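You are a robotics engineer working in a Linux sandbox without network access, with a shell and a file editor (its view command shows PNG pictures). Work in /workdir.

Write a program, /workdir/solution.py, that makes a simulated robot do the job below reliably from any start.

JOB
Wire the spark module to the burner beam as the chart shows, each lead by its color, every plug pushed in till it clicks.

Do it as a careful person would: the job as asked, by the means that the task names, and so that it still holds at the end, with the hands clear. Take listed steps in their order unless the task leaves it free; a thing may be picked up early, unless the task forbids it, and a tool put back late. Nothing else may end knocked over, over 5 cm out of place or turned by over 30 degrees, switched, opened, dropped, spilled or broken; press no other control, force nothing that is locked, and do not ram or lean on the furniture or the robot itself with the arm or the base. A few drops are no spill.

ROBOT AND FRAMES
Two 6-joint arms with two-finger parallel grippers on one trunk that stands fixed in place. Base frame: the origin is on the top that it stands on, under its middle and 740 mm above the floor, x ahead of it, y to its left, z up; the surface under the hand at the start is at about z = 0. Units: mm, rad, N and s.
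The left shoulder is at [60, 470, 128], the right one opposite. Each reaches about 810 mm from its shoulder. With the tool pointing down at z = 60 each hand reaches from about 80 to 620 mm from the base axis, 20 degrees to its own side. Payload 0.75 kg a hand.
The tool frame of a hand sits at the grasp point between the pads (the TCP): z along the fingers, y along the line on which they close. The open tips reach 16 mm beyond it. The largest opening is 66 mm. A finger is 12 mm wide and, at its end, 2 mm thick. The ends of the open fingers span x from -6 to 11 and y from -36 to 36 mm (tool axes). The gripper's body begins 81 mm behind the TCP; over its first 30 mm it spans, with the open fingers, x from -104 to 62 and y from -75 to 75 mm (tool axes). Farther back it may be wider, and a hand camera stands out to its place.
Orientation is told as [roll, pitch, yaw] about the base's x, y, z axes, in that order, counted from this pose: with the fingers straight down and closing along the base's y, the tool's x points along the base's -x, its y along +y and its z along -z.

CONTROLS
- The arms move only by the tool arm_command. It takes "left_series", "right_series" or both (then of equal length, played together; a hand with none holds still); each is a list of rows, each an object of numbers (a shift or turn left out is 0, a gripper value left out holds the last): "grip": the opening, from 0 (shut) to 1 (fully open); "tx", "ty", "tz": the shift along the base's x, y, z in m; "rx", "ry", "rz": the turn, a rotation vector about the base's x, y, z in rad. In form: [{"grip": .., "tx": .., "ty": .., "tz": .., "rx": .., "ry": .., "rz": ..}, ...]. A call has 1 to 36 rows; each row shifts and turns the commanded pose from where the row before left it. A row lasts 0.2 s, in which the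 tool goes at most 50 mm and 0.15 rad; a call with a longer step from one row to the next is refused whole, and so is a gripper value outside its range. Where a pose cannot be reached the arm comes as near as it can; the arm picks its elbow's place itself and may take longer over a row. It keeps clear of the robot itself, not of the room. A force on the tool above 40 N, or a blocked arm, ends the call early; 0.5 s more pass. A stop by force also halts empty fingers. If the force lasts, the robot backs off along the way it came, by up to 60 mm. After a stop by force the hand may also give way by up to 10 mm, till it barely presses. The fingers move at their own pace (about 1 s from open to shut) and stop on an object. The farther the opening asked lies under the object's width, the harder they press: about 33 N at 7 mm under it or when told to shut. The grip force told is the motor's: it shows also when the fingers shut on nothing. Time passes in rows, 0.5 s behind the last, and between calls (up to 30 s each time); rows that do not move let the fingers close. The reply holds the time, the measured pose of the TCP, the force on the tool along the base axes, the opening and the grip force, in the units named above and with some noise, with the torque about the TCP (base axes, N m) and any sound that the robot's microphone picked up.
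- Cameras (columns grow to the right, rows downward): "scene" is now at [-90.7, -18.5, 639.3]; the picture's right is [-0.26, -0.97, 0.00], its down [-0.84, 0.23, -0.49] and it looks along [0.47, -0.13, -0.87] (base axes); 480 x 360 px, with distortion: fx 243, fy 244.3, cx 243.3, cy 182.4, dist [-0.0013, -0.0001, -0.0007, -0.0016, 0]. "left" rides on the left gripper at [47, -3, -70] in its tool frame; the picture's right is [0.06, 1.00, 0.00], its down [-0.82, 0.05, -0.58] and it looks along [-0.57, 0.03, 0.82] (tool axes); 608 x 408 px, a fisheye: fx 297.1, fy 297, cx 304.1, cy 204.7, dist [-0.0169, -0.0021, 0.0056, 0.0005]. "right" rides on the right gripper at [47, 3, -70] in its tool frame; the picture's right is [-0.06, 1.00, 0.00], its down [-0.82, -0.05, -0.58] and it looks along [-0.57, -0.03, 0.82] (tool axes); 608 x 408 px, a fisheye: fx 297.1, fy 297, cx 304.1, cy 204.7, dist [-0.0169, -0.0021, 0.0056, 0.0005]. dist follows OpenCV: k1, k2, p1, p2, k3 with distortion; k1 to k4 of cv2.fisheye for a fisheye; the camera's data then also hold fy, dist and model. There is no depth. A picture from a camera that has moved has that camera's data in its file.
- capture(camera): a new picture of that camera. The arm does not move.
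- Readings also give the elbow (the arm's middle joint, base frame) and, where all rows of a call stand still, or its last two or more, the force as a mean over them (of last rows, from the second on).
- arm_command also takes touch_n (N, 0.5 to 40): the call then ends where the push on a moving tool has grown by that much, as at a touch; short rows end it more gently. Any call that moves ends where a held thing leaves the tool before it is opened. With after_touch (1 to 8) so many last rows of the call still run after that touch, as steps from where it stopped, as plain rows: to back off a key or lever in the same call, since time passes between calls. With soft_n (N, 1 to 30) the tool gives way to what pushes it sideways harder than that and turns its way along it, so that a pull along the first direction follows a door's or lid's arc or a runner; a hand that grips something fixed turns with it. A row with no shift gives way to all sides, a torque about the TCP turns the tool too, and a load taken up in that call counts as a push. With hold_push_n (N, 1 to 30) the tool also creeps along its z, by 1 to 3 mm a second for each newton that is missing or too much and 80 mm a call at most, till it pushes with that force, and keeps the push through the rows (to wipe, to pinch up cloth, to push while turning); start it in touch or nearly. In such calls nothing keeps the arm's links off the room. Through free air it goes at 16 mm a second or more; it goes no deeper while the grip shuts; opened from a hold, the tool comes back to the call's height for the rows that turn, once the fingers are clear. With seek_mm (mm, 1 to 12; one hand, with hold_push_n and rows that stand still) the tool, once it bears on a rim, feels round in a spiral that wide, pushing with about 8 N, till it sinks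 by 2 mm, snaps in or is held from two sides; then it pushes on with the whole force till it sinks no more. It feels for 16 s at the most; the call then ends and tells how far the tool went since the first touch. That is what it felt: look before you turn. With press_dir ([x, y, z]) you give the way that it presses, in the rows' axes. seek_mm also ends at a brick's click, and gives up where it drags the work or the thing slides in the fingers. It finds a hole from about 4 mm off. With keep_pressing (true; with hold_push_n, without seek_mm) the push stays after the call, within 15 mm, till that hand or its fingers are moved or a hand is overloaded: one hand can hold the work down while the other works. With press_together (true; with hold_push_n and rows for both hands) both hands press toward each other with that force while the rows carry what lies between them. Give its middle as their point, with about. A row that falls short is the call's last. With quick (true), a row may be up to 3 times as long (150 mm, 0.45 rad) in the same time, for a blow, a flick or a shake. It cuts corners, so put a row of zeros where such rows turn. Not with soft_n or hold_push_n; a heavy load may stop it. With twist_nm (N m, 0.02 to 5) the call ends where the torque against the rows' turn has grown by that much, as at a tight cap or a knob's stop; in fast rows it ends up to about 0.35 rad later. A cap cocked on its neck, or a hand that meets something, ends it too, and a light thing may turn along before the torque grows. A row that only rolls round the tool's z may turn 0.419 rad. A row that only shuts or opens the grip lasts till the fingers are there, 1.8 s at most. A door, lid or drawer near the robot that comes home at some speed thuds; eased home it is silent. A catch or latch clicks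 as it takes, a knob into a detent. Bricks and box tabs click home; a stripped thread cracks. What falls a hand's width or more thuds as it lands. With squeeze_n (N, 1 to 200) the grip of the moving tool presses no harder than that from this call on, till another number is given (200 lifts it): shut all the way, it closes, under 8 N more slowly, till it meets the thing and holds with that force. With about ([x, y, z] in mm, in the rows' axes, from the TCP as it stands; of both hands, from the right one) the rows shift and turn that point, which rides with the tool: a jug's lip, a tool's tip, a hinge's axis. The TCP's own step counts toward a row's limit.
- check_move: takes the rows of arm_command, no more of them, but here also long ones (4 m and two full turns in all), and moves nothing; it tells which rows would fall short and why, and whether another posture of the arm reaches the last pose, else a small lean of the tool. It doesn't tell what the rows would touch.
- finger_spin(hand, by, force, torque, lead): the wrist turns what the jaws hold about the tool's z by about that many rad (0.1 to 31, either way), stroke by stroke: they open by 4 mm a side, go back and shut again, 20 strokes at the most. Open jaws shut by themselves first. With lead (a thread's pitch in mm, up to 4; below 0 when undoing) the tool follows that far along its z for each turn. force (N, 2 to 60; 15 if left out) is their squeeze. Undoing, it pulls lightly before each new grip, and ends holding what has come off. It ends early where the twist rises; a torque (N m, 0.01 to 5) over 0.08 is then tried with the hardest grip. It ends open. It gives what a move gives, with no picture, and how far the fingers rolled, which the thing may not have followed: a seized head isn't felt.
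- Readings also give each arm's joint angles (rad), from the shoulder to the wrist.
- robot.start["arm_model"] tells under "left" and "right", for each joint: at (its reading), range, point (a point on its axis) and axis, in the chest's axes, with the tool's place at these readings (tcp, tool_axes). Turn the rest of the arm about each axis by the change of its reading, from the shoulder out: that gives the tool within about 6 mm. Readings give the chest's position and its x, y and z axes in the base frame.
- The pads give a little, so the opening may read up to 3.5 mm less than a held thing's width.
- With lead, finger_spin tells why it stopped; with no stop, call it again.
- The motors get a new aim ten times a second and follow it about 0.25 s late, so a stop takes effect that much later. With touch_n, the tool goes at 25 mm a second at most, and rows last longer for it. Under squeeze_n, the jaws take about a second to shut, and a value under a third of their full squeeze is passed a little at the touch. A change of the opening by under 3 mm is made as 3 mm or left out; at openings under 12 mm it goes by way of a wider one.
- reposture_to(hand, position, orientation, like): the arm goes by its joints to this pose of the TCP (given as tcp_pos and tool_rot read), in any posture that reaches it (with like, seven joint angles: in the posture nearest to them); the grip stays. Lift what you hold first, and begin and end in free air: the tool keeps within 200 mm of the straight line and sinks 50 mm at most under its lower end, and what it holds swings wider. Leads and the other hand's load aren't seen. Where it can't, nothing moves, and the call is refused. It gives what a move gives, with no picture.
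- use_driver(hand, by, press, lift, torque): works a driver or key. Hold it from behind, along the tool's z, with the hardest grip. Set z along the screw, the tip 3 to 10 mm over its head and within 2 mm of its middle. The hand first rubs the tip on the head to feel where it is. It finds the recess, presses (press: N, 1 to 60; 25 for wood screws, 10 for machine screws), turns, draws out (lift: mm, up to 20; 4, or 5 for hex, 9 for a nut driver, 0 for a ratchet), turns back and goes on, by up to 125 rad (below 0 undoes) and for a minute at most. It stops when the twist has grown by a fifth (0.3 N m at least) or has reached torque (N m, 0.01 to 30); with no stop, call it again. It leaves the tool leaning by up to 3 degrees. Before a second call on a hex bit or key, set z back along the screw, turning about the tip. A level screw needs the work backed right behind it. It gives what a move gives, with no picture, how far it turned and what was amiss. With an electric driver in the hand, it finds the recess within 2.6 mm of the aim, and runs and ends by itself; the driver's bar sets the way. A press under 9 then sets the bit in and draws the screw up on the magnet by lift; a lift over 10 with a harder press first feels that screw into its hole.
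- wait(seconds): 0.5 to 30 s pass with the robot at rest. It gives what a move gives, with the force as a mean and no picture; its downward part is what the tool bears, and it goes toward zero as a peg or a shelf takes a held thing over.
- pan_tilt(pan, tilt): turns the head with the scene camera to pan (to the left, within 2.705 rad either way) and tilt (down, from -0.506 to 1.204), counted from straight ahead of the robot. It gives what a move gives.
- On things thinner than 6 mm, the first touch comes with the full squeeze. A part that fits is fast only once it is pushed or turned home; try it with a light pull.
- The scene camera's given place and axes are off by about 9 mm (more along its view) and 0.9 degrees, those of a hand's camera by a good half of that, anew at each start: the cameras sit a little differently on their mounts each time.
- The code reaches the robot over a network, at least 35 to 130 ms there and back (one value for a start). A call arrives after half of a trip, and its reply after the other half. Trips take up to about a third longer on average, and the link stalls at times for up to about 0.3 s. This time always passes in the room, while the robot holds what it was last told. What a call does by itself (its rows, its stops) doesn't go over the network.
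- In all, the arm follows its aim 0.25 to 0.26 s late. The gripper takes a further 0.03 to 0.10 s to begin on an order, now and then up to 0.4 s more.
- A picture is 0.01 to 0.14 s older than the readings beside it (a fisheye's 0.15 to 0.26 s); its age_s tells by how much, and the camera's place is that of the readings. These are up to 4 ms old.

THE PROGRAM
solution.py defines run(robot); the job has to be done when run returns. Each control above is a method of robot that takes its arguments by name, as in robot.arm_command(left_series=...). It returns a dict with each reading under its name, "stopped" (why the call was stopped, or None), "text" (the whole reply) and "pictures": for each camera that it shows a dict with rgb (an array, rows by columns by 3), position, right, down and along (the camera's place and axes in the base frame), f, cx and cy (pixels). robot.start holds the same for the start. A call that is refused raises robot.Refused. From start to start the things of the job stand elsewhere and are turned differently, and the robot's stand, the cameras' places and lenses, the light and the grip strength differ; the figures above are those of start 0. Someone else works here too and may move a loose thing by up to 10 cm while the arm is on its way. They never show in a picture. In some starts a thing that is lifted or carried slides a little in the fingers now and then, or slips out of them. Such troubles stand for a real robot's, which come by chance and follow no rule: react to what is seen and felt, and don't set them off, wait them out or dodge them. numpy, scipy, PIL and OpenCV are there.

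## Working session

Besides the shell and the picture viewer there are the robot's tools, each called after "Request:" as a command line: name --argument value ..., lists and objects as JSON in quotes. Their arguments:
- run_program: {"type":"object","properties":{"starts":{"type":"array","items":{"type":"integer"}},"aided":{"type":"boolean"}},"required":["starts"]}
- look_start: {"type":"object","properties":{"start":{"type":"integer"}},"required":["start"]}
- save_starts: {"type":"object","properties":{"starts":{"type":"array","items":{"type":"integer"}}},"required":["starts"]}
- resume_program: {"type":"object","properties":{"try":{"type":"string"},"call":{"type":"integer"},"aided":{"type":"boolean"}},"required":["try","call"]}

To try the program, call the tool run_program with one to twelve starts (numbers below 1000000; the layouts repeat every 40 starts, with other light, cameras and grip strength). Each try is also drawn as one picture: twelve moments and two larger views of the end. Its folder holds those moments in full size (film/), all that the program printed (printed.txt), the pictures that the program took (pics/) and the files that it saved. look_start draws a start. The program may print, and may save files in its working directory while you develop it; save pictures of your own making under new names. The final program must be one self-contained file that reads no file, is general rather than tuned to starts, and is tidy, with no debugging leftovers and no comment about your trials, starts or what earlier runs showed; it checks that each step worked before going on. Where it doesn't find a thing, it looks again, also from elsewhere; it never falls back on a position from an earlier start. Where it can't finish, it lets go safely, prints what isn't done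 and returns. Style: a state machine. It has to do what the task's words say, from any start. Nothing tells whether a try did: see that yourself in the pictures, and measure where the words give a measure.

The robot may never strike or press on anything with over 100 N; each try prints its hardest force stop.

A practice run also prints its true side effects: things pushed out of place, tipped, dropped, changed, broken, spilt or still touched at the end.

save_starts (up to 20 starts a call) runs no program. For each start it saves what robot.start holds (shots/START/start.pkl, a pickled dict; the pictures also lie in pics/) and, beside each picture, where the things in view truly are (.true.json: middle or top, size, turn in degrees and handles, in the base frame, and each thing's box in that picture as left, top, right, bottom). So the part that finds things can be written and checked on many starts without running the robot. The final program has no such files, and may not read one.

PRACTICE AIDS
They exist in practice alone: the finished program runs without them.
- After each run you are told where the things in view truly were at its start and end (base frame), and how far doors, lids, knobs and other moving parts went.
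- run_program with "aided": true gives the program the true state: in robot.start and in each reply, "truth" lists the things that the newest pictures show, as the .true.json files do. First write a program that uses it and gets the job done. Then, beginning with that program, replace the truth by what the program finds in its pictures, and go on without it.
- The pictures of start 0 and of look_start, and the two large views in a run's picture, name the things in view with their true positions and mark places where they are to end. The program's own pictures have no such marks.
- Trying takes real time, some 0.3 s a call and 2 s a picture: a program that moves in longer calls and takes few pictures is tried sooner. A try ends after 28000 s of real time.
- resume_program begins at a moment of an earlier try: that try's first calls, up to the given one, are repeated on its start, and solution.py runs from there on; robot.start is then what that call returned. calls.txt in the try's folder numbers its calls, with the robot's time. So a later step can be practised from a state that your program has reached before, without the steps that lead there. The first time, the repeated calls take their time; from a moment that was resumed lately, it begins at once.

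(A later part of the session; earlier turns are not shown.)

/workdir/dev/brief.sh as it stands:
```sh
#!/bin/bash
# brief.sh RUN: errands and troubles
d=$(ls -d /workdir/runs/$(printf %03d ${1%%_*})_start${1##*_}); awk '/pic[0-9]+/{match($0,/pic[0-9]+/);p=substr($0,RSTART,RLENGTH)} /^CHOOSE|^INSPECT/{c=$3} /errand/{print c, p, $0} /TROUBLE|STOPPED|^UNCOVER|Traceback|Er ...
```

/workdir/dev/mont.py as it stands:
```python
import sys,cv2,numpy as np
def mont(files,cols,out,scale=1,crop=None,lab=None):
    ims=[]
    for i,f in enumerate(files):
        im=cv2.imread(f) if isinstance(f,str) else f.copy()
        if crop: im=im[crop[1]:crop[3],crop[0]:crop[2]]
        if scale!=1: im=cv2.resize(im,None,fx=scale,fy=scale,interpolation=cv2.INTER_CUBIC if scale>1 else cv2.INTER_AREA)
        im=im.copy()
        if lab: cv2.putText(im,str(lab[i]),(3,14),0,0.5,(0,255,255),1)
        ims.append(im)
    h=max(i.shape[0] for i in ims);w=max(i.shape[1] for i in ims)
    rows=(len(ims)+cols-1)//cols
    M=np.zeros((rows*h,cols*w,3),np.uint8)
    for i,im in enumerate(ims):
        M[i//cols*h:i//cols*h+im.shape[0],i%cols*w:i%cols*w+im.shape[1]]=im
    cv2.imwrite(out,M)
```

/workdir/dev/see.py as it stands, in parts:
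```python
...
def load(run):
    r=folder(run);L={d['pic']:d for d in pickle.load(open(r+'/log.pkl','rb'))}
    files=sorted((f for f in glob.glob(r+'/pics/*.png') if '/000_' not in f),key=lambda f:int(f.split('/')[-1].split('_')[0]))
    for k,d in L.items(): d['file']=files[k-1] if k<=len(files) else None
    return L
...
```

```bash
cd /workdir; dev/brief.sh 18_8; awk '/^SURVEY/,/^PLAN/' runs/018_start8/trace.txt | cut -c1-200 | head -150
```

```text
#148 pic3 errand haul blue left 0.55 0 37 [-215.3 156.8 2. ] y-108.4 -> [-150. -7.8 6.5] y-22.9
#166 pic7 errand right 0.5 False [-142.7 -20.7 5.5] y-18.7 r-0.0 -> ('beam', '3') [ 19.2 -185. 32. ] y0.0 roll 0.00
 pic14 HEARD snap
#198 pic16 errand left 0.5 False [-142.4 21.7 3.4] y62.2 r-0.0 -> ('module', 'D') [-12.8 -34. 32. ] y0.0 roll 0.00
 pic22 HEARD snap
#228 pic28 errand haul yellow right 0.55 1 37 [-345.6 -257.4 2. ] y-86.1 -> [-230. 50.8 6.5] y-22.9
 pic29 STOPPED stopped in row 1 (right hand): the force on the tool passed its limit at 40 N (the readings are f
 pic29 TROUBLE the right arm was stopped: stopped in row 1 (right hand): the force on the tool passed its limit at 
#242 pic32 errand haul yellow right 0.55 1 37 [-344.9 -257.5 2. ] y-86.5 -> [-230. 50.7 6.5] y-22.9
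#259 pic36 errand left 0.5 False [-218.1 59.3 4.5] y-30.2 -> ('beam', '2') [ 19.2 165. 32. ] y0.0 roll 0.00
 pic42 HEARD snap
#288 pic44 errand left 0.5 False [-233.5 32.4 8.1] y-90.2 r-0.0 -> ('module', 'A') [-12.8 68. 32. ] y0.0 roll 0.00
 pic51 HEARD snap
#315 pic55 errand haul green left 0.2 0 37 [-195.5 115.7 2. ] y-66.3 -> [-110. 12.3 6.5] y22.9
 pic56 TROUBLE the fingers have not closed on the green cable alone
#331 pic59 errand haul green left 0.2 0 37 [-183.9 108.8 2. ] y-59.6 -> [-250. 152.3 6.5] y0.0
 pic60 TROUBLE the fingers have not closed on the green cable alone
#347 pic63 errand haul green left 0.2 0 39 [-186.2 118.9 2. ] y-65.6 -> [-110. 12.3 6.5] y22.9
 pic64 TROUBLE the fingers have not closed on the green cable alone
#363 pic67 errand haul green left 0.2 0 37 [-182.8 111.9 2. ] y-60.9 -> [-110. 32.3 6.5] y22.9
 pic68 TROUBLE the fingers have not closed on the green cable alone
 pic70 UNCOVER green #383 sim 898 real 786
 pic75 UNCOVER green #400 sim 927 real 825
#413 pic81 errand left 0.5 False [-63.2 123.5 4.9] y15.5 r-0.0 -> None [-170. -27.6 6.5] y0.0 roll 0.00
#430 pic87 errand right 0.3 False [-160.9 -37.7 5.8] y-49.7 r-0.0 -> ('beam', 'GND') [ 19.2 -120. 32. ] y0.0 roll 0.00
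 pic93 HEARD snap
 pic95 UNCOVER green #463 sim 1048 real 978
#476 pic99 errand left 0.5 False [-43.2 190. 2.9] y54.0 -> ('module', 'GND') [-12.8 -68. 32. ] y0.0 roll -0.25
 pic105 HEARD snap
SURVEY blue #151 sim 277 real 8
   #152 l mv [-169.9  110.   220. ] err [1.7 1.7 1.1] rot [-0.2 -0.1  0.2] F [  9.5 -10.3   2.4] w 66.0  st 0.00
   #153 pic2 l marks 7 jump [ 0.1 -0.5  0.3] cpu 1.5
     found blue ['1.15 [-66.7  79.1   4.6] y-63.5 r-13.5'] T[421.0, 128.0, 7.0] y-70 r0 T[414.0, 63.0, 7.0] y-31 r0
     refit blue [-74.5  13.5   5.7] y-31.0 r-7.8 d [-0.3 -0.2 -0.1] T[421.0, 128.0, 7.0] y-70 r0 T[414.0, 63.0, 7.0] y-31 r0
     found blue ['1.15 [-66.7  79.1   4.6] y-63.5 r-13.5'] T[421.0, 128.0, 7.0] y-70 r0 T[414.0, 63.0, 7.0] y-31 r0
     across blue set() steps 50
     across blue {'red'} steps 50
   #154 l mv [-226.5   -7.8  200. ] err [-0.2 -0.4 -1.4] rot [0.3 0.1 0.1] F [-6.2 15.2 -7.4] w 66.0  st 0.00
   #155 pic3 l marks 12 jump [-0.1  0.4 -0.4] cpu 1.8
   errand haul blue left 0.55 0 37 [-215.3  156.8    2. ] y-108.4 r0.0 -> [-150.    -7.8    6.5] y-22.9 r0.0
SHIFT blue #155 sim 290 real 75
   #156 l mv [-213.3  162.7   61.5] err [-2.   0.4  0.6] rot [ 0.   0.4 -0.1] F [ 1.  -1.6  5.2] w 26.0  st 0.00
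   #157 pic4 l marks 0 jump [0. 0. 0.] cpu 0.1
     cable blue [-215.5  156.9    2. ] y-115.2 r0.0 d [-0.  -0.2  0. ]
   #158 grip 26.0 -> 26.0 sq 0.1
   #159 l mv [-212.8  162.5   16.5] err [0.5 0.1 0.6] rot [ 0.1 -0.2  0.1] F [-12.1   9.2  10.7] w 24.8  st 0.00
   #160 grip 0 -> 2.5 sq 24.8
   #161 pic5 l marks 0 jump [0. 0. 0.] cpu 0.1
     cable blue [-212.6  155.5    2. ] y-115.4 r0.0 d [-0.   3.1  0. ]
   #162 l mv [-213.3  162.7  268.5] err [-0.1  0.1  0.8] rot [-0.3 -0.5 -0.5] F [-0.5 -0.3 -7.1] w 2.5  st 0.00
   #164 l mv [-329.6   68.1   18.5] err [-0.4  0.3 -1. ] rot [ 0.3 -0.1  0.2] F [ 2.  -1.4  5.1] w 2.5  st 0.95
   #165 grip 24.0 -> 24.5 sq 0.1
   #166 l mv [-330.4   69.1   80. ] err [-0.9 -2.   1.4] rot [-0.4  0.2 -0.2] F [-0.2 -0.1 -8. ] w 24.5  st 0.51
CHOOSE blue #166 sim 349 real 133
LOCATE blue #166 sim 349 real 133
   #167 l mv [-180.3   -7.8  180. ] err [0.2 1.3 0.2] rot [ 0.4 -0.3  0.2] F [-8.8 15.5 -7.6] w 65.8  st 0.09
   #168 pic6 l marks 11 jump [-0.  -0.2  0. ] cpu 1.6
     found blue ['1.20 [-142.7  -20.7    5.5] y-18.7 r-6.6', '1.20 [-153.5   21.9    4.3] y-28.6 r-9.5'] T[335.0, 71.0, 7.0] y-31 r0 T[346.0, 29.0, 7.0] y-19 r0
SURVEY blue #168 sim 353 real 139
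   #169 l mv [-272.2   36.1  220. ] err [ 1.5  0.8 -1.6] rot [0.4 0.1 0.1] F [  4.8 -13.6   4.7] w 65.8  st 0.00
   #170 pic7 l marks 6 jump [0.1 0.  0. ] cpu 0.9
     found blue ['1.20 [-154.1   22.1    5.6] y-30.0 r-5.2', '1.20 [-142.5  -20.7    5.4] y-19.2 r-9.3'] T[335.0, 71.0, 7.0] y-31 r0 T[346.0, 29.0, 7.0] y-19 r0
     found blue ['1.20 [-154.1   22.1    5.6] y-30.0 r-5.2', '1.20 [-142.5  -20.7    5.4] y-19.2 r-9.3'] T[335.0, 71.0, 7.0] y-31 r0 T[346.0, 29.0, 7.0] y-19 r0
     across blue set() steps 50
     across blue set() steps 50
PLAN blue #170 sim 358 real 148
SURVEY green #226 sim 465 real 285
   #227 l mv [-143.4  160.1  220. ] err [ 0.5  0.2 -1.6] rot [ 0.  -0.1  0. ] F [ 9.9 -8.1  2.3] w 65.2  st 0.00
   #228 pic25 l marks 6 jump [-0.1 -0.  -0. ] cpu 1.1
     found green ['1.20 [ -0.8 163.    5.2] y23.2 r-7.9', '1.03 [-37.7 233.4   4.4] y26.4 r-6.6'] T[450.0, 284.0, 7.0] y28 r0 T[487.0, 213.0, 7.0] y25 r0
     found green ['1.20 [ -0.8 163.    5.2] y23.2 r-7.9', '1.03 [-37.7 233.4   4.4] y26.4 r-6.6'] T[450.0, 284.0, 7.0] y28 r0 T[487.0, 213.0, 7.0] y25 r0
     across green {'red'} steps 50
     across green {'yellow', 'red'} steps 50
CHOOSE green #228 sim 469 real 291
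LOCATE yellow #228 sim 469 real 291
   #229 l mv [-171.   349.5  229. ] err [2.1 1.3 1.6] rot [-0.1 -0.3 -0.2] F [ 9.5 -3.8  3.4] w 65.2  st 0.00
   #230 r mv [-181.5 -265.4  180. ] err [-0.1 -1.7 -3.2] rot [-0.5  0.6 -0.2] F [-5.9 -6.9 -3.1] w 66.0  st 0.00
   #231 pic26 r marks 2 jump [-0.1 -0.5 -0.3] cpu 0.8
     found yellow ['1.20 [-153.9 -305.5    6.4] y-4.2 r-8.2', '1.20 [-149.8 -225.5    5.3] y-1.2 r-6.7'] T[339.0, -176.0, 7.0] y-3 r0 T[335.0, -256.0, 7.0] y-3 r0
SURVEY yellow #231 sim 476 real 298
   #232 r mv [-283.7 -261.3  220. ] err [ 1.2 -0.7  1.1] rot [ 0.3 -0.4  0.2] F [6.  8.  2.9] w 66.0  st 0.00
   #233 pic27 r marks 0 jump [0. 0. 0.] cpu 0.1
     found yellow ['1.20 [-149.3 -225.8    6.3] y-1.7 r-5.4', '1.20 [-153.2 -306.2    6.3] y-3.1 r-3.4'] T[339.0, -176.0, 7.0] y-3 r0 T[335.0, -256.0, 7.0] y-3 r0
     found yellow ['1.20 [-149.3 -225.8    6.3] y-1.7 r-5.4', '1.20 [-153.2 -306.2    6.3] y-3.1 r-3.4'] T[339.0, -176.0, 7.0] y-3 r0 T[335.0, -256.0, 7.0] y-3 r0
     across yellow set() steps 50
     across yellow set() steps 50
   #234 r mv [-226.5  -89.2  200. ] err [-1.5  1.9 -0. ] rot [-0.1  0.1 -0.1] F [ -7.3 -15.3  -6.4] w 66.0  st 0.00
   #235 pic28 r marks 10 jump [-0.3 -0.4 -0.7] cpu 1.7
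   errand haul yellow right 0.55 1 37 [-345.6 -257.4    2. ] y-86.1 r0.0 -> [-230.    50.8    6.5] y-22.9 r0.0
SHIFT yellow #235 sim 487 real 337
   #236 r mv [-345.2 -263.6   61.5] err [ 1.3 -1.2  1.4] rot [-0.  -0.2 -0.5] F [ 1.6 -0.1  4.6] w 26.0  st 0.46
   #237 pic29 r marks 0 jump [0. 0. 0.] cpu 0.1
     cable yellow [-348.5 -257.6    2. ] y-81.3 r0.0 d [ 0.  -2.9  0. ]
   #238 grip 26.0 -> 26.0 sq 0.0
   #239 r mv [-347.6 -263.8   16.5] err [-0.8  0.8  2.7] rot [ 0.5 -0.1  0.1] F [ -5.2 -17.2  23.5] w 24.5  st 0.69
     STOPPED stopped in row 1 (right hand): the force on the tool passed its limit at 40 N (the readings are from after the stop); the commanded pose is now the measured one
  TROUBLE the right arm was stopped: stopped in row 1 (right hand): the force on the tool passed its limit at 40 N (the readings are from after the stop); the commanded pose is now the measured one
RECOVER yellow #240 sim 522 real 350
   #241 grip 24.0 -> 23.8 sq 0.1
   #242 r mv [-347.5 -263.    80. ] err [-1.7 -1.4 -0.1] rot [0.1 0.2 0.1] F [-0.1  1.7 -8.3] w 23.8  st 0.19
CHOOSE yellow #242 sim 526 real 351
LOCATE yellow #242 sim 526 real 351
   #243 r mv [-182.2 -265.5  180. ] err [-0.   1.  -2.7] rot [-0.5  0.4 -0.1] F [-8.3 -6.2 -4.2] w 65.5  st 0.00
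   #244 pic30 r marks 2 jump [-0.1  0.1 -0. ] cpu 0.7
     found yellow ['1.20 [-150.3 -225.8    6.3] y-1.6 r-6.4', '1.20 [-154.  -305.7    7.1] y-3.8 r-6.1'] T[339.0, -176.0, 7.0] y-3 r0 T[335.0, -256.0, 7.0] y-3 r0
SURVEY yellow #244 sim 530 real 357
   #245 r mv [-284.2 -261.5  220. ] err [-0.8 -0.1  4.2] rot [ 0.6 -0.2 -0.3] F [5.8 8.1 3.2] w 65.5  st 0.00
   #246 pic31 r marks 0 jump [0. 0. 0.] cpu 0.1
     found yellow ['1.20 [-148.3 -225.2    5.5] y-1.8 r-4.7', '1.20 [-152.7 -305.8    6.4] y-3.4 r-5.2'] T[339.0, -176.0, 7.0] y-3 r0 T[335.0, -256.0, 7.0] y-3 r0
     found yellow ['1.20 [-148.3 -225.2    5.5] y-1.8 r-4.7', '1.20 [-152.7 -305.8    6.4] y-3.4 r-5.2'] T[339.0, -176.0, 7.0] y-3 r0 T[335.0, -256.0, 7.0] y-3 r0
     across yellow set() steps 50
     across yellow set() steps 50
   #247 r mv [-226.5  -89.3  200. ] err [ 2.2 -0.3 -5.5] rot [-0.4 -0.1 -0.2] F [ -7.1 -13.2  -6.2] w 65.5  st 0.00
   #248 pic32 r marks 10 jump [-0.2 -0.2 -0.6] cpu 1.6
   errand haul yellow right 0.55 1 37 [-344.9 -257.5    2. ] y-86.5 r0.0 -> [-230.    50.7    6.5] y-22.9 r0.0
SHIFT yellow #248 sim 541 real 393
   #249 r mv [-344.5 -263.7   61.5] err [-1.2  1.2 -0.3] rot [0.1 0.3 0.2] F [0.  0.7 4.4] w 26.5  st 0.47
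   #250 pic33 r marks 0 jump [0. 0. 0.] cpu 0.1
     cable yellow [-348.3 -257.7    2. ] y-81.3 r0.0 d [ 0.  -3.5  0. ]
   #251 grip 26.0 -> 26.5 sq 0.0
   #252 r mv [-347.4 -263.8   16.5] err [1.2 1.8 2.9] rot [ 0.1 -0.1  0. ] F [-2.7 -8.7 16.2] w 25.5  st 0.68
   #253 grip 0 -> 2.8 sq 24.9
   #254 pic34 r marks 0 jump [0. 0. 0.] cpu 0.1
     cable yellow [-344.6 -257.1    2. ] y-74.6 r0.0 d [-0.   3.7  0. ]
   #255 r mv [-344.5 -263.7  268.5] err [-0.5 -1.  -3.8] rot [-0.3 -0.1  0.3] F [-1.5 -5.4 -6.2] w 2.5  st 0.00
   #257 r mv [-409.6  126.6   18.5] err [1.1 1.  6. ] rot [ 0.5 -0.1 -0.3] F [  1.1 -17.7   1. ] w 2.5  st 0.02
   #258 grip 24.0 -> 23.5 sq 0.1
   #259 r mv [-409.3  128.5   80. ] err [-0.2 -0.8 -9.5] rot [-0.7  0.2  0. ] F [ 0.9 -1.  -6.1] w 23.5  st 0.17
CHOOSE yellow #259 sim 597 real 425
LOCATE yellow #259 sim 597 real 425
   #260 r mv [-176.1 -442.2  229. ] err [-2.2  0.3 -2. ] rot [-0.1  0.4  0.1] F [-7.  -0.5 -6.1] w 23.5  st 0.00
   #261 l mv [-260.3   50.7  180. ] err [ 0.2  2.  -3.4] rot [0.2 0.5 0.3] F [-4.9 11.3 -5.1] w 65.2  st 0.00
   #262 pic35 l marks 8 jump [ 0.6  0.2 -0.4] cpu 1.1
     found yellow ['1.20 [-232.1   41.5    5.2] y-15.5 r-9.7', '1.20 [-218.1   59.3    4.5] y-30.2 r-8.7'] T[270.0, 108.0, 7.0] y-32 r0 T[257.0, 91.0, 7.0] y-16 r0
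SURVEY yellow #262 sim 604 real 432
   #263 l mv [-349.   154.6  220. ] err [ 2.3 -0.3  0.1] rot [-0.1 -0.1 -0.1] F [ 3.1 -8.8  3. ] w 65.2  st 0.00
   #264 pic36 l marks 0 jump [0. 0. 0.] cpu 0.1
     found yellow ['0.97 [-218.3   60.2    5.9] y-32.3 r-7.5'] T[270.0, 108.0, 7.0] y-32 r0 T[257.0, 91.0, 7.0] y-16 r0
     found yellow ['0.97 [-218.3   60.2    5.9] y-32.3 r-7.5'] T[270.0, 108.0, 7.0] y-32 r0 T[257.0, 91.0, 7.0] y-16 r0
     across yellow set() steps 50
     across yellow set() steps 50
PLAN yellow #264 sim 608 real 436
SURVEY green #317 sim 699 real 547
   #318 l mv [-144.2  159.4  220. ] err [0.6 0.7 1.6] rot [-0.3 -0.2 -0.1] F [ 8.6 -7.2  1.6] w 65.5  st 0.00
   #319 pic54 l marks 3 jump [-0.1 -0.2  0.4] cpu 0.8
     found green ['0.98 [-36.9 233.9   3.6] y26.1 r-7.7', '0.61 [ -9.6 156.4   1.2] y13.9 r-33.1'] T[450.0, 284.0, 7.0] y28 r0 T[487.0, 213.0, 7.0] y25 r0
     found green ['0.98 [-36.9 233.9   3.6] y26.1 r-7.7', '0.61 [ -9.6 156.4   1.2] y13.9 r-33.1'] T[450.0, 284.0, 7.0] y28 r0 T[487.0, 213.0, 7.0] y25 r0
     across green {'yellow', 'red'} steps 46
     across green {'yellow', 'red'} steps 48
   #320 l mv [-226.5   -7.7  200. ] err [-0.1 -0.9 -0.4] rot [-0.1  0.1 -0.1] F [-6.7 15.6 -7.2] w 65.5  st 0.00
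   #321 pic55 l marks 10 jump [ 0.   0.2 -0.4] cpu 1.9
   errand haul green left 0.2 0 37 [-195.5  115.7    2. ] y-66.3 r0.0 -> [-110.    12.3    6.5] y22.9 r0.0
SHIFT green #321 sim 709 real 566
   #322 l mv [-195.7  116.2   61.2] err [-0.4 -0.3  1.1] rot [-0.   0.1  0.2] F [ 0.8 -2.5  5.6] w 26.5  st 0.00
   #323 pic56 l marks 0 jump [0. 0. 0.] cpu 0.1
     cable green [-195.6  115.7    2. ] y-67.6 r0.0 d [-0.  -0.2  0. ]
   #324 grip 26.0 -> 26.5 sq 0.1
   #325 l mv [-195.9  116.1   16.2] err [0.8 1.7 3.3] rot [-0.3 -0.3  0.4] F [-2.6  1.5 16.1] w 26.0  st 0.10
   #326 grip 0 -> 0.0 sq 19.2
   #327 grip 26.0 -> 25.2 sq 0.0
   #328 l mv [-195.9  116.1   13.7] err [-1.9 -2.6  5.5] rot [-0.7 -0.3 -0.4] F [-13.   12.7  16.4] w 25.0  st 0.11
   #329 grip 0 -> 0.0 sq 22.0
  TROUBLE the fingers have not closed on the green cable alone
RECOVER green #329 sim 731 real 582
   #330 grip 24.0 -> 22.8 sq 0.1
   #331 l mv [-195.5  111.    80. ] err [ 0.1  0.6 -1. ] rot [-0.1 -0.2 -0.2] F [-0.2  0.1 -7. ] w 24.0  st 0.00
CHOOSE green #331 sim 735 real 586
LOCATE green #331 sim 735 real 586
   #332 l mv [-65.  197.9 180. ] err [-1.2 -1.2 -2.4] rot [ 0.3  0.2 -0.2] F [-10.8   6.7  -5.2] w 65.5  st 0.00
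   #333 pic57 l marks 2 jump [-0.3 -0.3  0.7] cpu 1.0
     found green ['0.97 [-33.  235.8   3.9] y21.8 r-7.3', '0.85 [  1.7 164.    5.3] y29.0 r-7.9'] T[455.0, 286.0, 7.0] y22 r0 T[490.0, 215.0, 7.0] y32 r0
SURVEY green #333 sim 738 real 592
   #334 l mv [-138.8  161.7  220. ] err [-0.6 -1.8 -1.1] rot [-0.2  0.3  0.2] F [ 9.  -7.8  1.2] w 65.5  st 0.00
   #335 pic58 l marks 3 jump [ 0.1 -0.1  0.2] cpu 0.9
     found green ['1.09 [-31.2 236.5   2.5] y21.3 r-6.4', '0.67 [  3.1 164.3   5.1] y29.2 r-8.7'] T[455.0, 286.0, 7.0] y22 r0 T[490.0, 215.0, 7.0] y32 r0
     found green ['1.09 [-31.2 236.5   2.5] y21.3 r-6.4', '0.67 [  3.1 164.3   5.1] y29.2 r-8.7'] T[455.0, 286.0, 7.0] y22 r0 T[490.0, 215.0, 7.0] y32 r0
     across green set() steps 9
     across green {'yellow', 'red'} steps 50
   #336 l mv [-226.5   -7.7  200. ] err [ 2.4 -0.9 -1.5] rot [ 0.  -0.1 -0. ] F [-6.2 14.9 -7.1] w 65.5  st 0.00
```

```bash
cd /workdir/dev; python see.py 18_8 2,4,5,6,7,25,35,36,54,56,60,64 3 0.87
```

```text
(no output)
```

View /workdir/v/a.png

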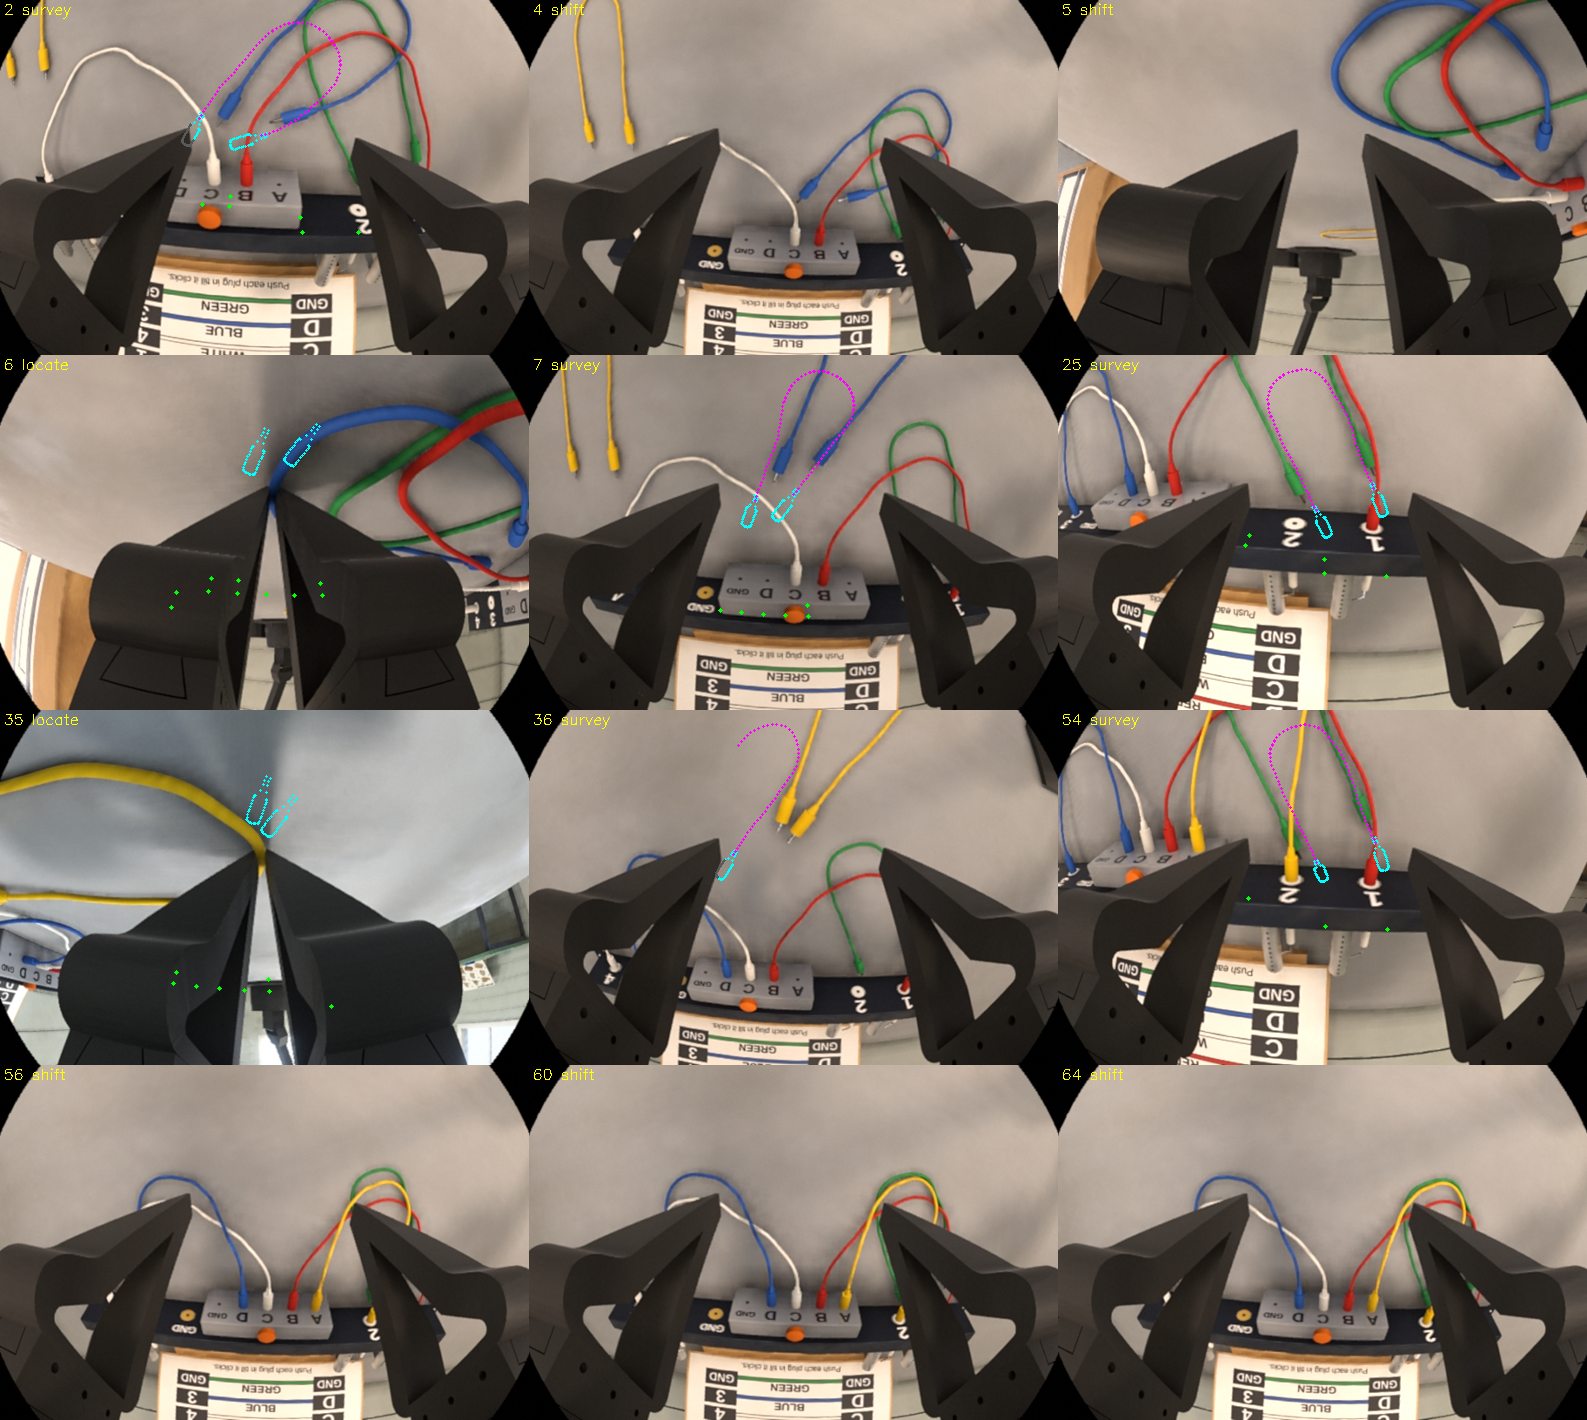

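```bash
cd /workdir/dev; sed -i "s/    for k,d in L.items(): d\['file'\]=files\[k-1\] if k<=len(files) else None/    if min(L)==1: files=files[len(files)-max(L):]\n    for k,d in L.items(): d['file']=files[k-1] if k<=len(files) else None/" see.py; python see.py 18_8 2,4,5,6,7,25,35,36,54,56,60,64 3 0.87
```

```text
(no output)
```

View /workdir/v/a.png

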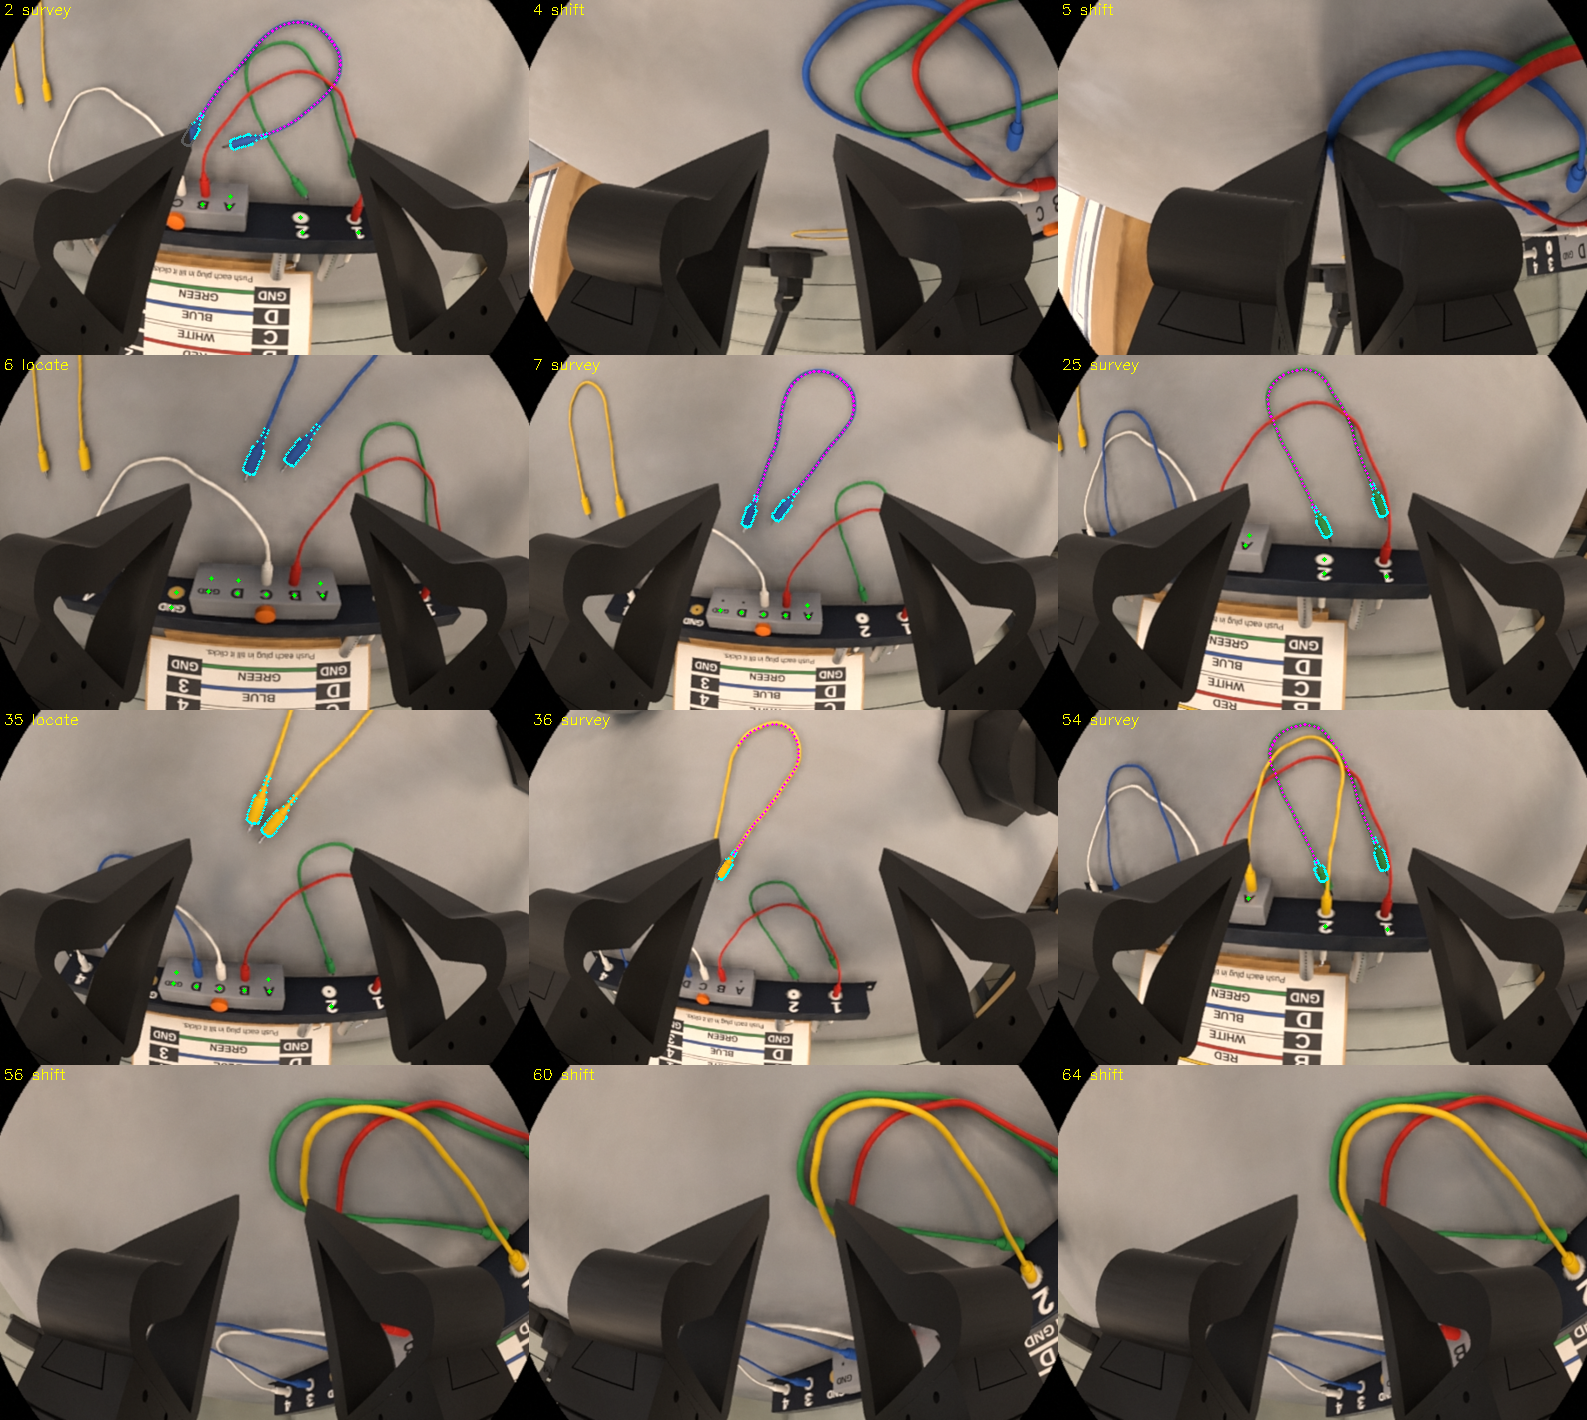

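```bash
cd /workdir; ls; ls src dev; wc -l src/*; cat src/p0_head.py src/p1_geometry.py
```

```text
dev
pics
runs
shots
solution.py
src
start0
v
dev:
a1.py
a2.py
a3.py
a4.py
a5.py
a6.py
arm.py
arm2.py
ba.pkl
ba.py
ba2.pkl
ba2.py
ba3.py
base.py
brief.sh
build.sh
c1.py
c2.py
c3.py
cam.py
debug.py
e1.py
e2.py
e3.py
e4.py
e5.py
e6.py
e7.py
e8.py
ed.py
ends.py
fin.py
fing.py
g1.py
glyph.py
h1.py
h2.py
ih.py
ih2.py
kin.py
lib.py
loc.pkl
m1.py
m2.py
m3.py
m4.py
m5.py
mont.py
obs.pkl
ortho.pkl
pu.py
r1.py
replay.py
resume.py
see.py
show.py
solution_016.py
src_016
t1.py
t2.py
t3.py
t4.py
t5.py
t5b.py
t6.py
t7.py
t8.py
t9.py
top.py
w1.py
weak.py
x1.py
x2.py

src:
p0_head.py
p1_geometry.py
p2_marks.py
p3_leads.py
p4_arm.py
p5_job.py
   62 src/p0_head.py
  213 src/p1_geometry.py
  289 src/p2_marks.py
  305 src/p3_leads.py
  227 src/p4_arm.py
  720 src/p5_job.py
 1816 total
"""Wires the spark module to the burner beam as the chart shows.

The hand cameras find the sockets by their printed labels, which also tells where each hand truly is.
Each plug is picked up, lined up with its socket by sight and pushed till it clicks; a plug that the
arm on its socket's side cannot reach is first laid in the middle of the table by the other arm.
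"""
from collections import Counter, namedtuple
from enum import Enum
from functools import cached_property, lru_cache

import cv2
import numpy as np
from numpy.linalg import inv
from numpy.polynomial.polynomial import polyval
from scipy import ndimage
from scipy.linalg import block_diag
from scipy.optimize import linear_sum_assignment
from scipy.spatial.transform import Rotation

AHEAD, LEFT, UP = np.eye(3)
FINGERS_DOWN = np.diag([-1.0, 1.0, -1.0])
SIDES = {'left': 1, 'right': -1}
FULL_OPENING = 66.0
EASY_STRETCH, FULL_STRETCH = 0.96, 0.985

# The work frame lies on the table under socket C: x into the sockets, y to the left, z up (mm).
SOCKET_HEIGHT = 32.0
MODULE_DEPTH, MODULE_HALF_WIDTH, MODULE_HEIGHT = 32.0, 88.0, 64.0
BEAM_HALF_WIDTH, BEAM_HEIGHT = 300.0, 72.0
RING_RADIUS, HOLE_RADIUS = 11.8, 2.2
BUTTON = np.array([14.0, 0.0, 73.0])
MODULE_SOCKETS = {'A': 68.0, 'B': 34.0, 'C': 0.0, 'D': -34.0, 'GND': -68.0}
BEAM_SOCKETS = {'1': 245.0, '2': 165.0, 'GND': -120.0, '3': -185.0, '4': -255.0}

# Width and pen strokes of each printed character, for a height of 100.
GLYPHS = {
    'A': (98, '8,104 45,0 52,0 90,104|24,66 74,66'),
    'B': (89, '10,0 10,100|9,7 56,6 74,20 71,36 56,48 9,49|57,47 76,61 81,79 58,95 9,93'),
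    'C': (95, '84,21 72,12 51,3 24,15 12,35 12,66 25,85 51,97 72,88 85,77'),
    'D': (89, '10,0 10,100|10,8 42,6 67,17 79,37 78,63 67,83 42,94 10,91'),
    'G': (98, '85,21 72,11 51,3 24,15 12,35 12,66 25,85 55,96 89,80 89,56 60,56'),
    'N': (86, '9,104 9,0 14,0 72,100 77,100 77,-4'),
    '1': (68, '8,21 36,7 35,92|0,94 68,93'),
    '2': (70, '11,22 21,12 43,8 59,23 53,44 21,71 7,90 70,92'),
    '3': (72, '10,21 22,9 48,9 60,24 52,42 31,48 54,54 62,74 48,92 22,91 9,76'),
    '4': (78, '56,104 57,0 52,0 5,70 78,71'),
}

# A plug's frame lies in the middle of its barrel, x toward the pin.
BARREL_RADIUS, BARREL_HALF, BOOT_END, PIN_LENGTH = 6.5, 12.75, -24.0, 13.5
PIN_TIP = np.array([BARREL_HALF + PIN_LENGTH, 0, 0])
CABLE_RADIUS, PIN_RADIUS = 2.0, 2.0
HUES = {'red': 2, 'yellow': 44, 'green': 135, 'blue': 220}
COLOURS = (*HUES, 'white')
LEAD_REACH = 340.0

# A loose lead lies in a U; its middle is so many steps of 5 mm along the cable.
U_LENGTH, U_WIDTH, MIDDLE_STEP = 195.0, 80.0, 37

# The chart leans back behind the beam; it has a row for each lead, with a dark box at either end.
CHART_MIDDLE, CHART_LEAN = np.array([253.0, 0.0, 127.0]), 0.52
CHART_ROW_PITCH, CHART_BOX = 40.4, (33.7, 16.6)


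# ---------------------------------------------------------------- geometry

def unit(v):
    return v / (np.linalg.norm(v, axis=-1, keepdims=True) + 1e-12)


def turn(vector):
    return cv2.Rodrigues(np.asarray(vector, float))[0]


def turn_vector(matrix):
    return Rotation.from_matrix(matrix).as_rotvec()


def wrap(angle):
    return (angle + np.pi) % (2 * np.pi) - np.pi


def heading(yaw, rise=0.0):
    return np.array([np.cos(yaw) * np.cos(rise), np.sin(yaw) * np.cos(rise), np.sin(rise)])


def frame(position=(0, 0, 0), axes=np.eye(3)):
    pose = np.eye(4)
    pose[:3, :3], pose[:3, 3] = axes, position
    return pose


def carry(pose, points):
    return np.asarray(points, float) @ pose[:3, :3].T + pose[:3, 3]


def shifted(pose, shift):
    return frame(pose[:3, 3] + shift, pose[:3, :3])


def distance(one, other):
    return np.linalg.norm(one[:3, 3] - other[:3, 3])


def difference(start, end):
    """The shift and the rotation vector that lead from one pose to another."""
    return end[:3, 3] - start[:3, 3], turn_vector(end[:3, :3] @ start[:3, :3].T)


def hand_axes(yaw=0.0, pitch=0.0, roll=0.0):
    """Tool axes with the fingers leaning by pitch toward the heading yaw, rolled about that heading."""
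    return turn([0, 0, yaw]) @ turn([roll, 0, 0]) @ turn([0, -pitch, 0]) @ FINGERS_DOWN


def estimate(mean, cover, residuals, guess=None, rounds=4):
    """Robust iterated Kalman update; residuals(x) gives errors in standard deviations."""
    state = (mean if guess is None else guess).copy()
    steps = np.sqrt(np.diag(cover)) * 1e-3 + 1e-8
    information = inv(cover)
    for count in range(rounds):
        errors = residuals(state)
        slopes = np.array([(residuals(state + step) - errors) / size
                           for step, size in zip(np.diag(steps), steps)]).T
        weights = np.ones(len(errors))
        for _ in range(4 if count else 1):
            weighted = slopes.T * weights
            spread = inv(information + weighted @ slopes)
            change = spread @ (information @ (mean - state) - weighted @ errors)
            weights = 1 / (1 + ((errors + slopes @ change) / 2.5) ** 2)
        state += change
    return state, (spread + spread.T) / 2


class Chain:
    """Kinematics of one arm's six moving joints, in the base frame."""

    def __init__(self, start, side):
        model = start['arm_model'][side]
        chest = frame(start['chest position'], np.array(start['chest axes']).T)
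        limits = np.array(model['range'])
        self.moving = limits[:, 1] > limits[:, 0]
        self.limits = limits[self.moving]
        self.rest = np.array(model['at'])[self.moving]
        self.points = carry(chest, model['point'])[self.moving]
        self.axes = unit(np.array(model['axis']) @ chest[:3, :3].T)[self.moving]
        axes = Rotation.from_matrix(np.array(model['tool_axes']).T).as_matrix()
        self.tool = chest @ frame(model['tcp'], axes)
        self.length = np.linalg.norm(np.diff(self.points[[1, 2, 4]], axis=0), axis=1).sum()

    def links(self, angles):
        poses = [np.eye(4)]
        for axis, point, angle in zip(self.axes, self.points, angles - self.rest):
            axes = turn(axis * angle)
            poses.append(poses[-1] @ frame(point - axes @ point, axes))
        return np.array(poses[1:])

    def pose(self, angles):
        return self.links(angles)[-1] @ self.tool

    def stretch(self, pose):
        """The way from the shoulder to the wrist in that pose, in lengths of the arm."""
        return (carry(pose @ inv(self.tool), self.points[4]) - self.points[1]) / self.length

    def within_reach(self, pose):
        """The pose, drawn toward the shoulder if the arm is too short for it."""
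        stretch = self.stretch(pose)
        return shifted(pose, -max(np.linalg.norm(stretch) - FULL_STRETCH - 0.005, 0) * self.length * unit(stretch))

    def jacobian(self, angles):
        links = self.links(angles)
        pose = links[-1] @ self.tool
        axes = np.einsum('nij,nj->ni', links[:, :3, :3], self.axes)
        points = np.einsum('nij,nj->ni', links[:, :3, :3], self.points) + links[:, :3, 3]
        return pose, np.vstack([np.cross(axes, pose[:3, 3] - points).T, axes.T])

    def solve(self, goal, angles):
        """Joint angles for a pose, found from the given ones, and the miss that remains."""
        scale = np.array([1, 1, 1, 200, 200, 200])
        for _ in range(25):
            pose, jacobian = self.jacobian(angles)
            error = np.concatenate(difference(pose, goal)) * scale
            if np.abs(error).max() < 0.005:
                break
            jacobian *= scale[:, None]
            step = np.linalg.solve(jacobian.T @ jacobian + 4 * np.eye(6), jacobian.T @ error)
            angles = np.clip(angles + step / max(1, np.abs(step).max() / 0.4), *self.limits.T)
        return angles, np.abs(error).max()


# ---------------------------------------------------------------- pictures

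def sample(image, pixels):
    """Bilinear values of a one-channel image at pixel places of any shape."""
    return ndimage.map_coordinates(image, [pixels[..., 1], pixels[..., 0]], order=1, mode='nearest')


def hits(mask, pixels):
    return sample(mask.view(np.uint8), np.round(pixels)) > 0


def peak_offset(before, middle, after):
    return np.clip(0.5 * (before - after) / np.minimum(before - 2 * middle + after, -1e-9), -1, 1)


def find_edges(field, pixels, normals, reach):
    """Where the field falls most steeply along each normal, and by how much it falls there."""
    along = np.arange(-reach - 1.5, reach + 1.51, 0.5)
    values = sample(field, pixels[:, None] + along[:, None] * normals[:, None])
    falls = values[:, :-4] - values[:, 4:]
    best = 1 + falls[:, 1:-1].argmax(1)
    rows = np.arange(len(falls))
    offset = along[best + 2] + 0.5 * peak_offset(*(falls[rows, best + k] for k in (-1, 0, 1)))
    return pixels + offset[:, None] * normals, falls[rows, best]


class View:
    """A picture, its lens, and the camera's pose in the frame that is being worked in."""

    def __init__(self, picture):
        self.rgb = np.asarray(picture['rgb'], np.float32)
        self.grey = self.rgb.mean(2)
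        self.focal = np.array([picture['f'], picture.get('fy', picture['f'])])
        self.centre = np.array([picture['cx'], picture['cy']])
        self.fisheye = picture.get('model') == 'fisheye'
        self.bend = np.r_[1, picture['dist']] if self.fisheye else None
        axes = np.array([picture[name] for name in ('right', 'down', 'along')]).T
        self.pose = frame(picture['position'], Rotation.from_matrix(axes).as_matrix())
        self.open = np.ones(self.grey.shape, np.float32)
        self.mount, self.opening, self.marks, self.seated = np.eye(4), FULL_OPENING, {}, []

    @property
    def eye(self):
        return self.pose[:3, 3]

    @cached_property
    def colours(self):
        return Colours(self)

    def project(self, points, pose=None):
        pose = self.pose if pose is None else pose
        local = (np.asarray(points, float) - pose[:3, 3]) @ pose[:3, :3]
        if not self.fisheye:
            return local[..., :2] / np.maximum(local[..., 2:], 1e-6) * self.focal + self.centre
        angle = np.arctan2(np.linalg.norm(local[..., :2], axis=-1), local[..., 2])
        radius = angle * polyval(angle ** 2, self.bend)
        return unit(local[..., :2]) * radius[..., None] * self.focal + self.centre

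    def rays(self, pixels):
        flat = (np.asarray(pixels, float) - self.centre) / self.focal
        radius = np.linalg.norm(flat, axis=-1, keepdims=True)
        angle = np.arctan(radius)
        if self.fisheye:
            angle = radius
            for _ in range(4):
                angle = radius / polyval(angle ** 2, self.bend)
        return np.concatenate([unit(flat) * np.sin(angle), np.cos(angle)], -1) @ self.pose[:3, :3].T

    def on_level(self, pixels, height):
        rays = self.rays(pixels)
        return self.eye + rays * (height - self.eye[2]) / np.minimum(rays[..., 2:], -1e-3)

    def grain(self, point):
        """The size of a pixel at that point, in mm."""
        return np.linalg.norm(point - self.eye, axis=-1) / self.focal[0]

    def sees(self, pixels):
        size = np.array(self.grey.shape[::-1])
        inside = ((pixels > 1) & (pixels < size - 2)).all(-1)
        return inside & (sample(self.open, pixels) > 0.99)

    def upright(self, middle, half_width, half_height, step, lean=0.0):
        """Pixel places of a patch that stands facing the robot, as the robot would see it."""
        across, down = (np.arange(-round(half / step), round(half / step) + 1) * step
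                        for half in (half_width, half_height))
        return self.project(middle - across[None, :, None] * LEFT - down[:, None, None] * heading(0, np.pi / 2 - lean))
```

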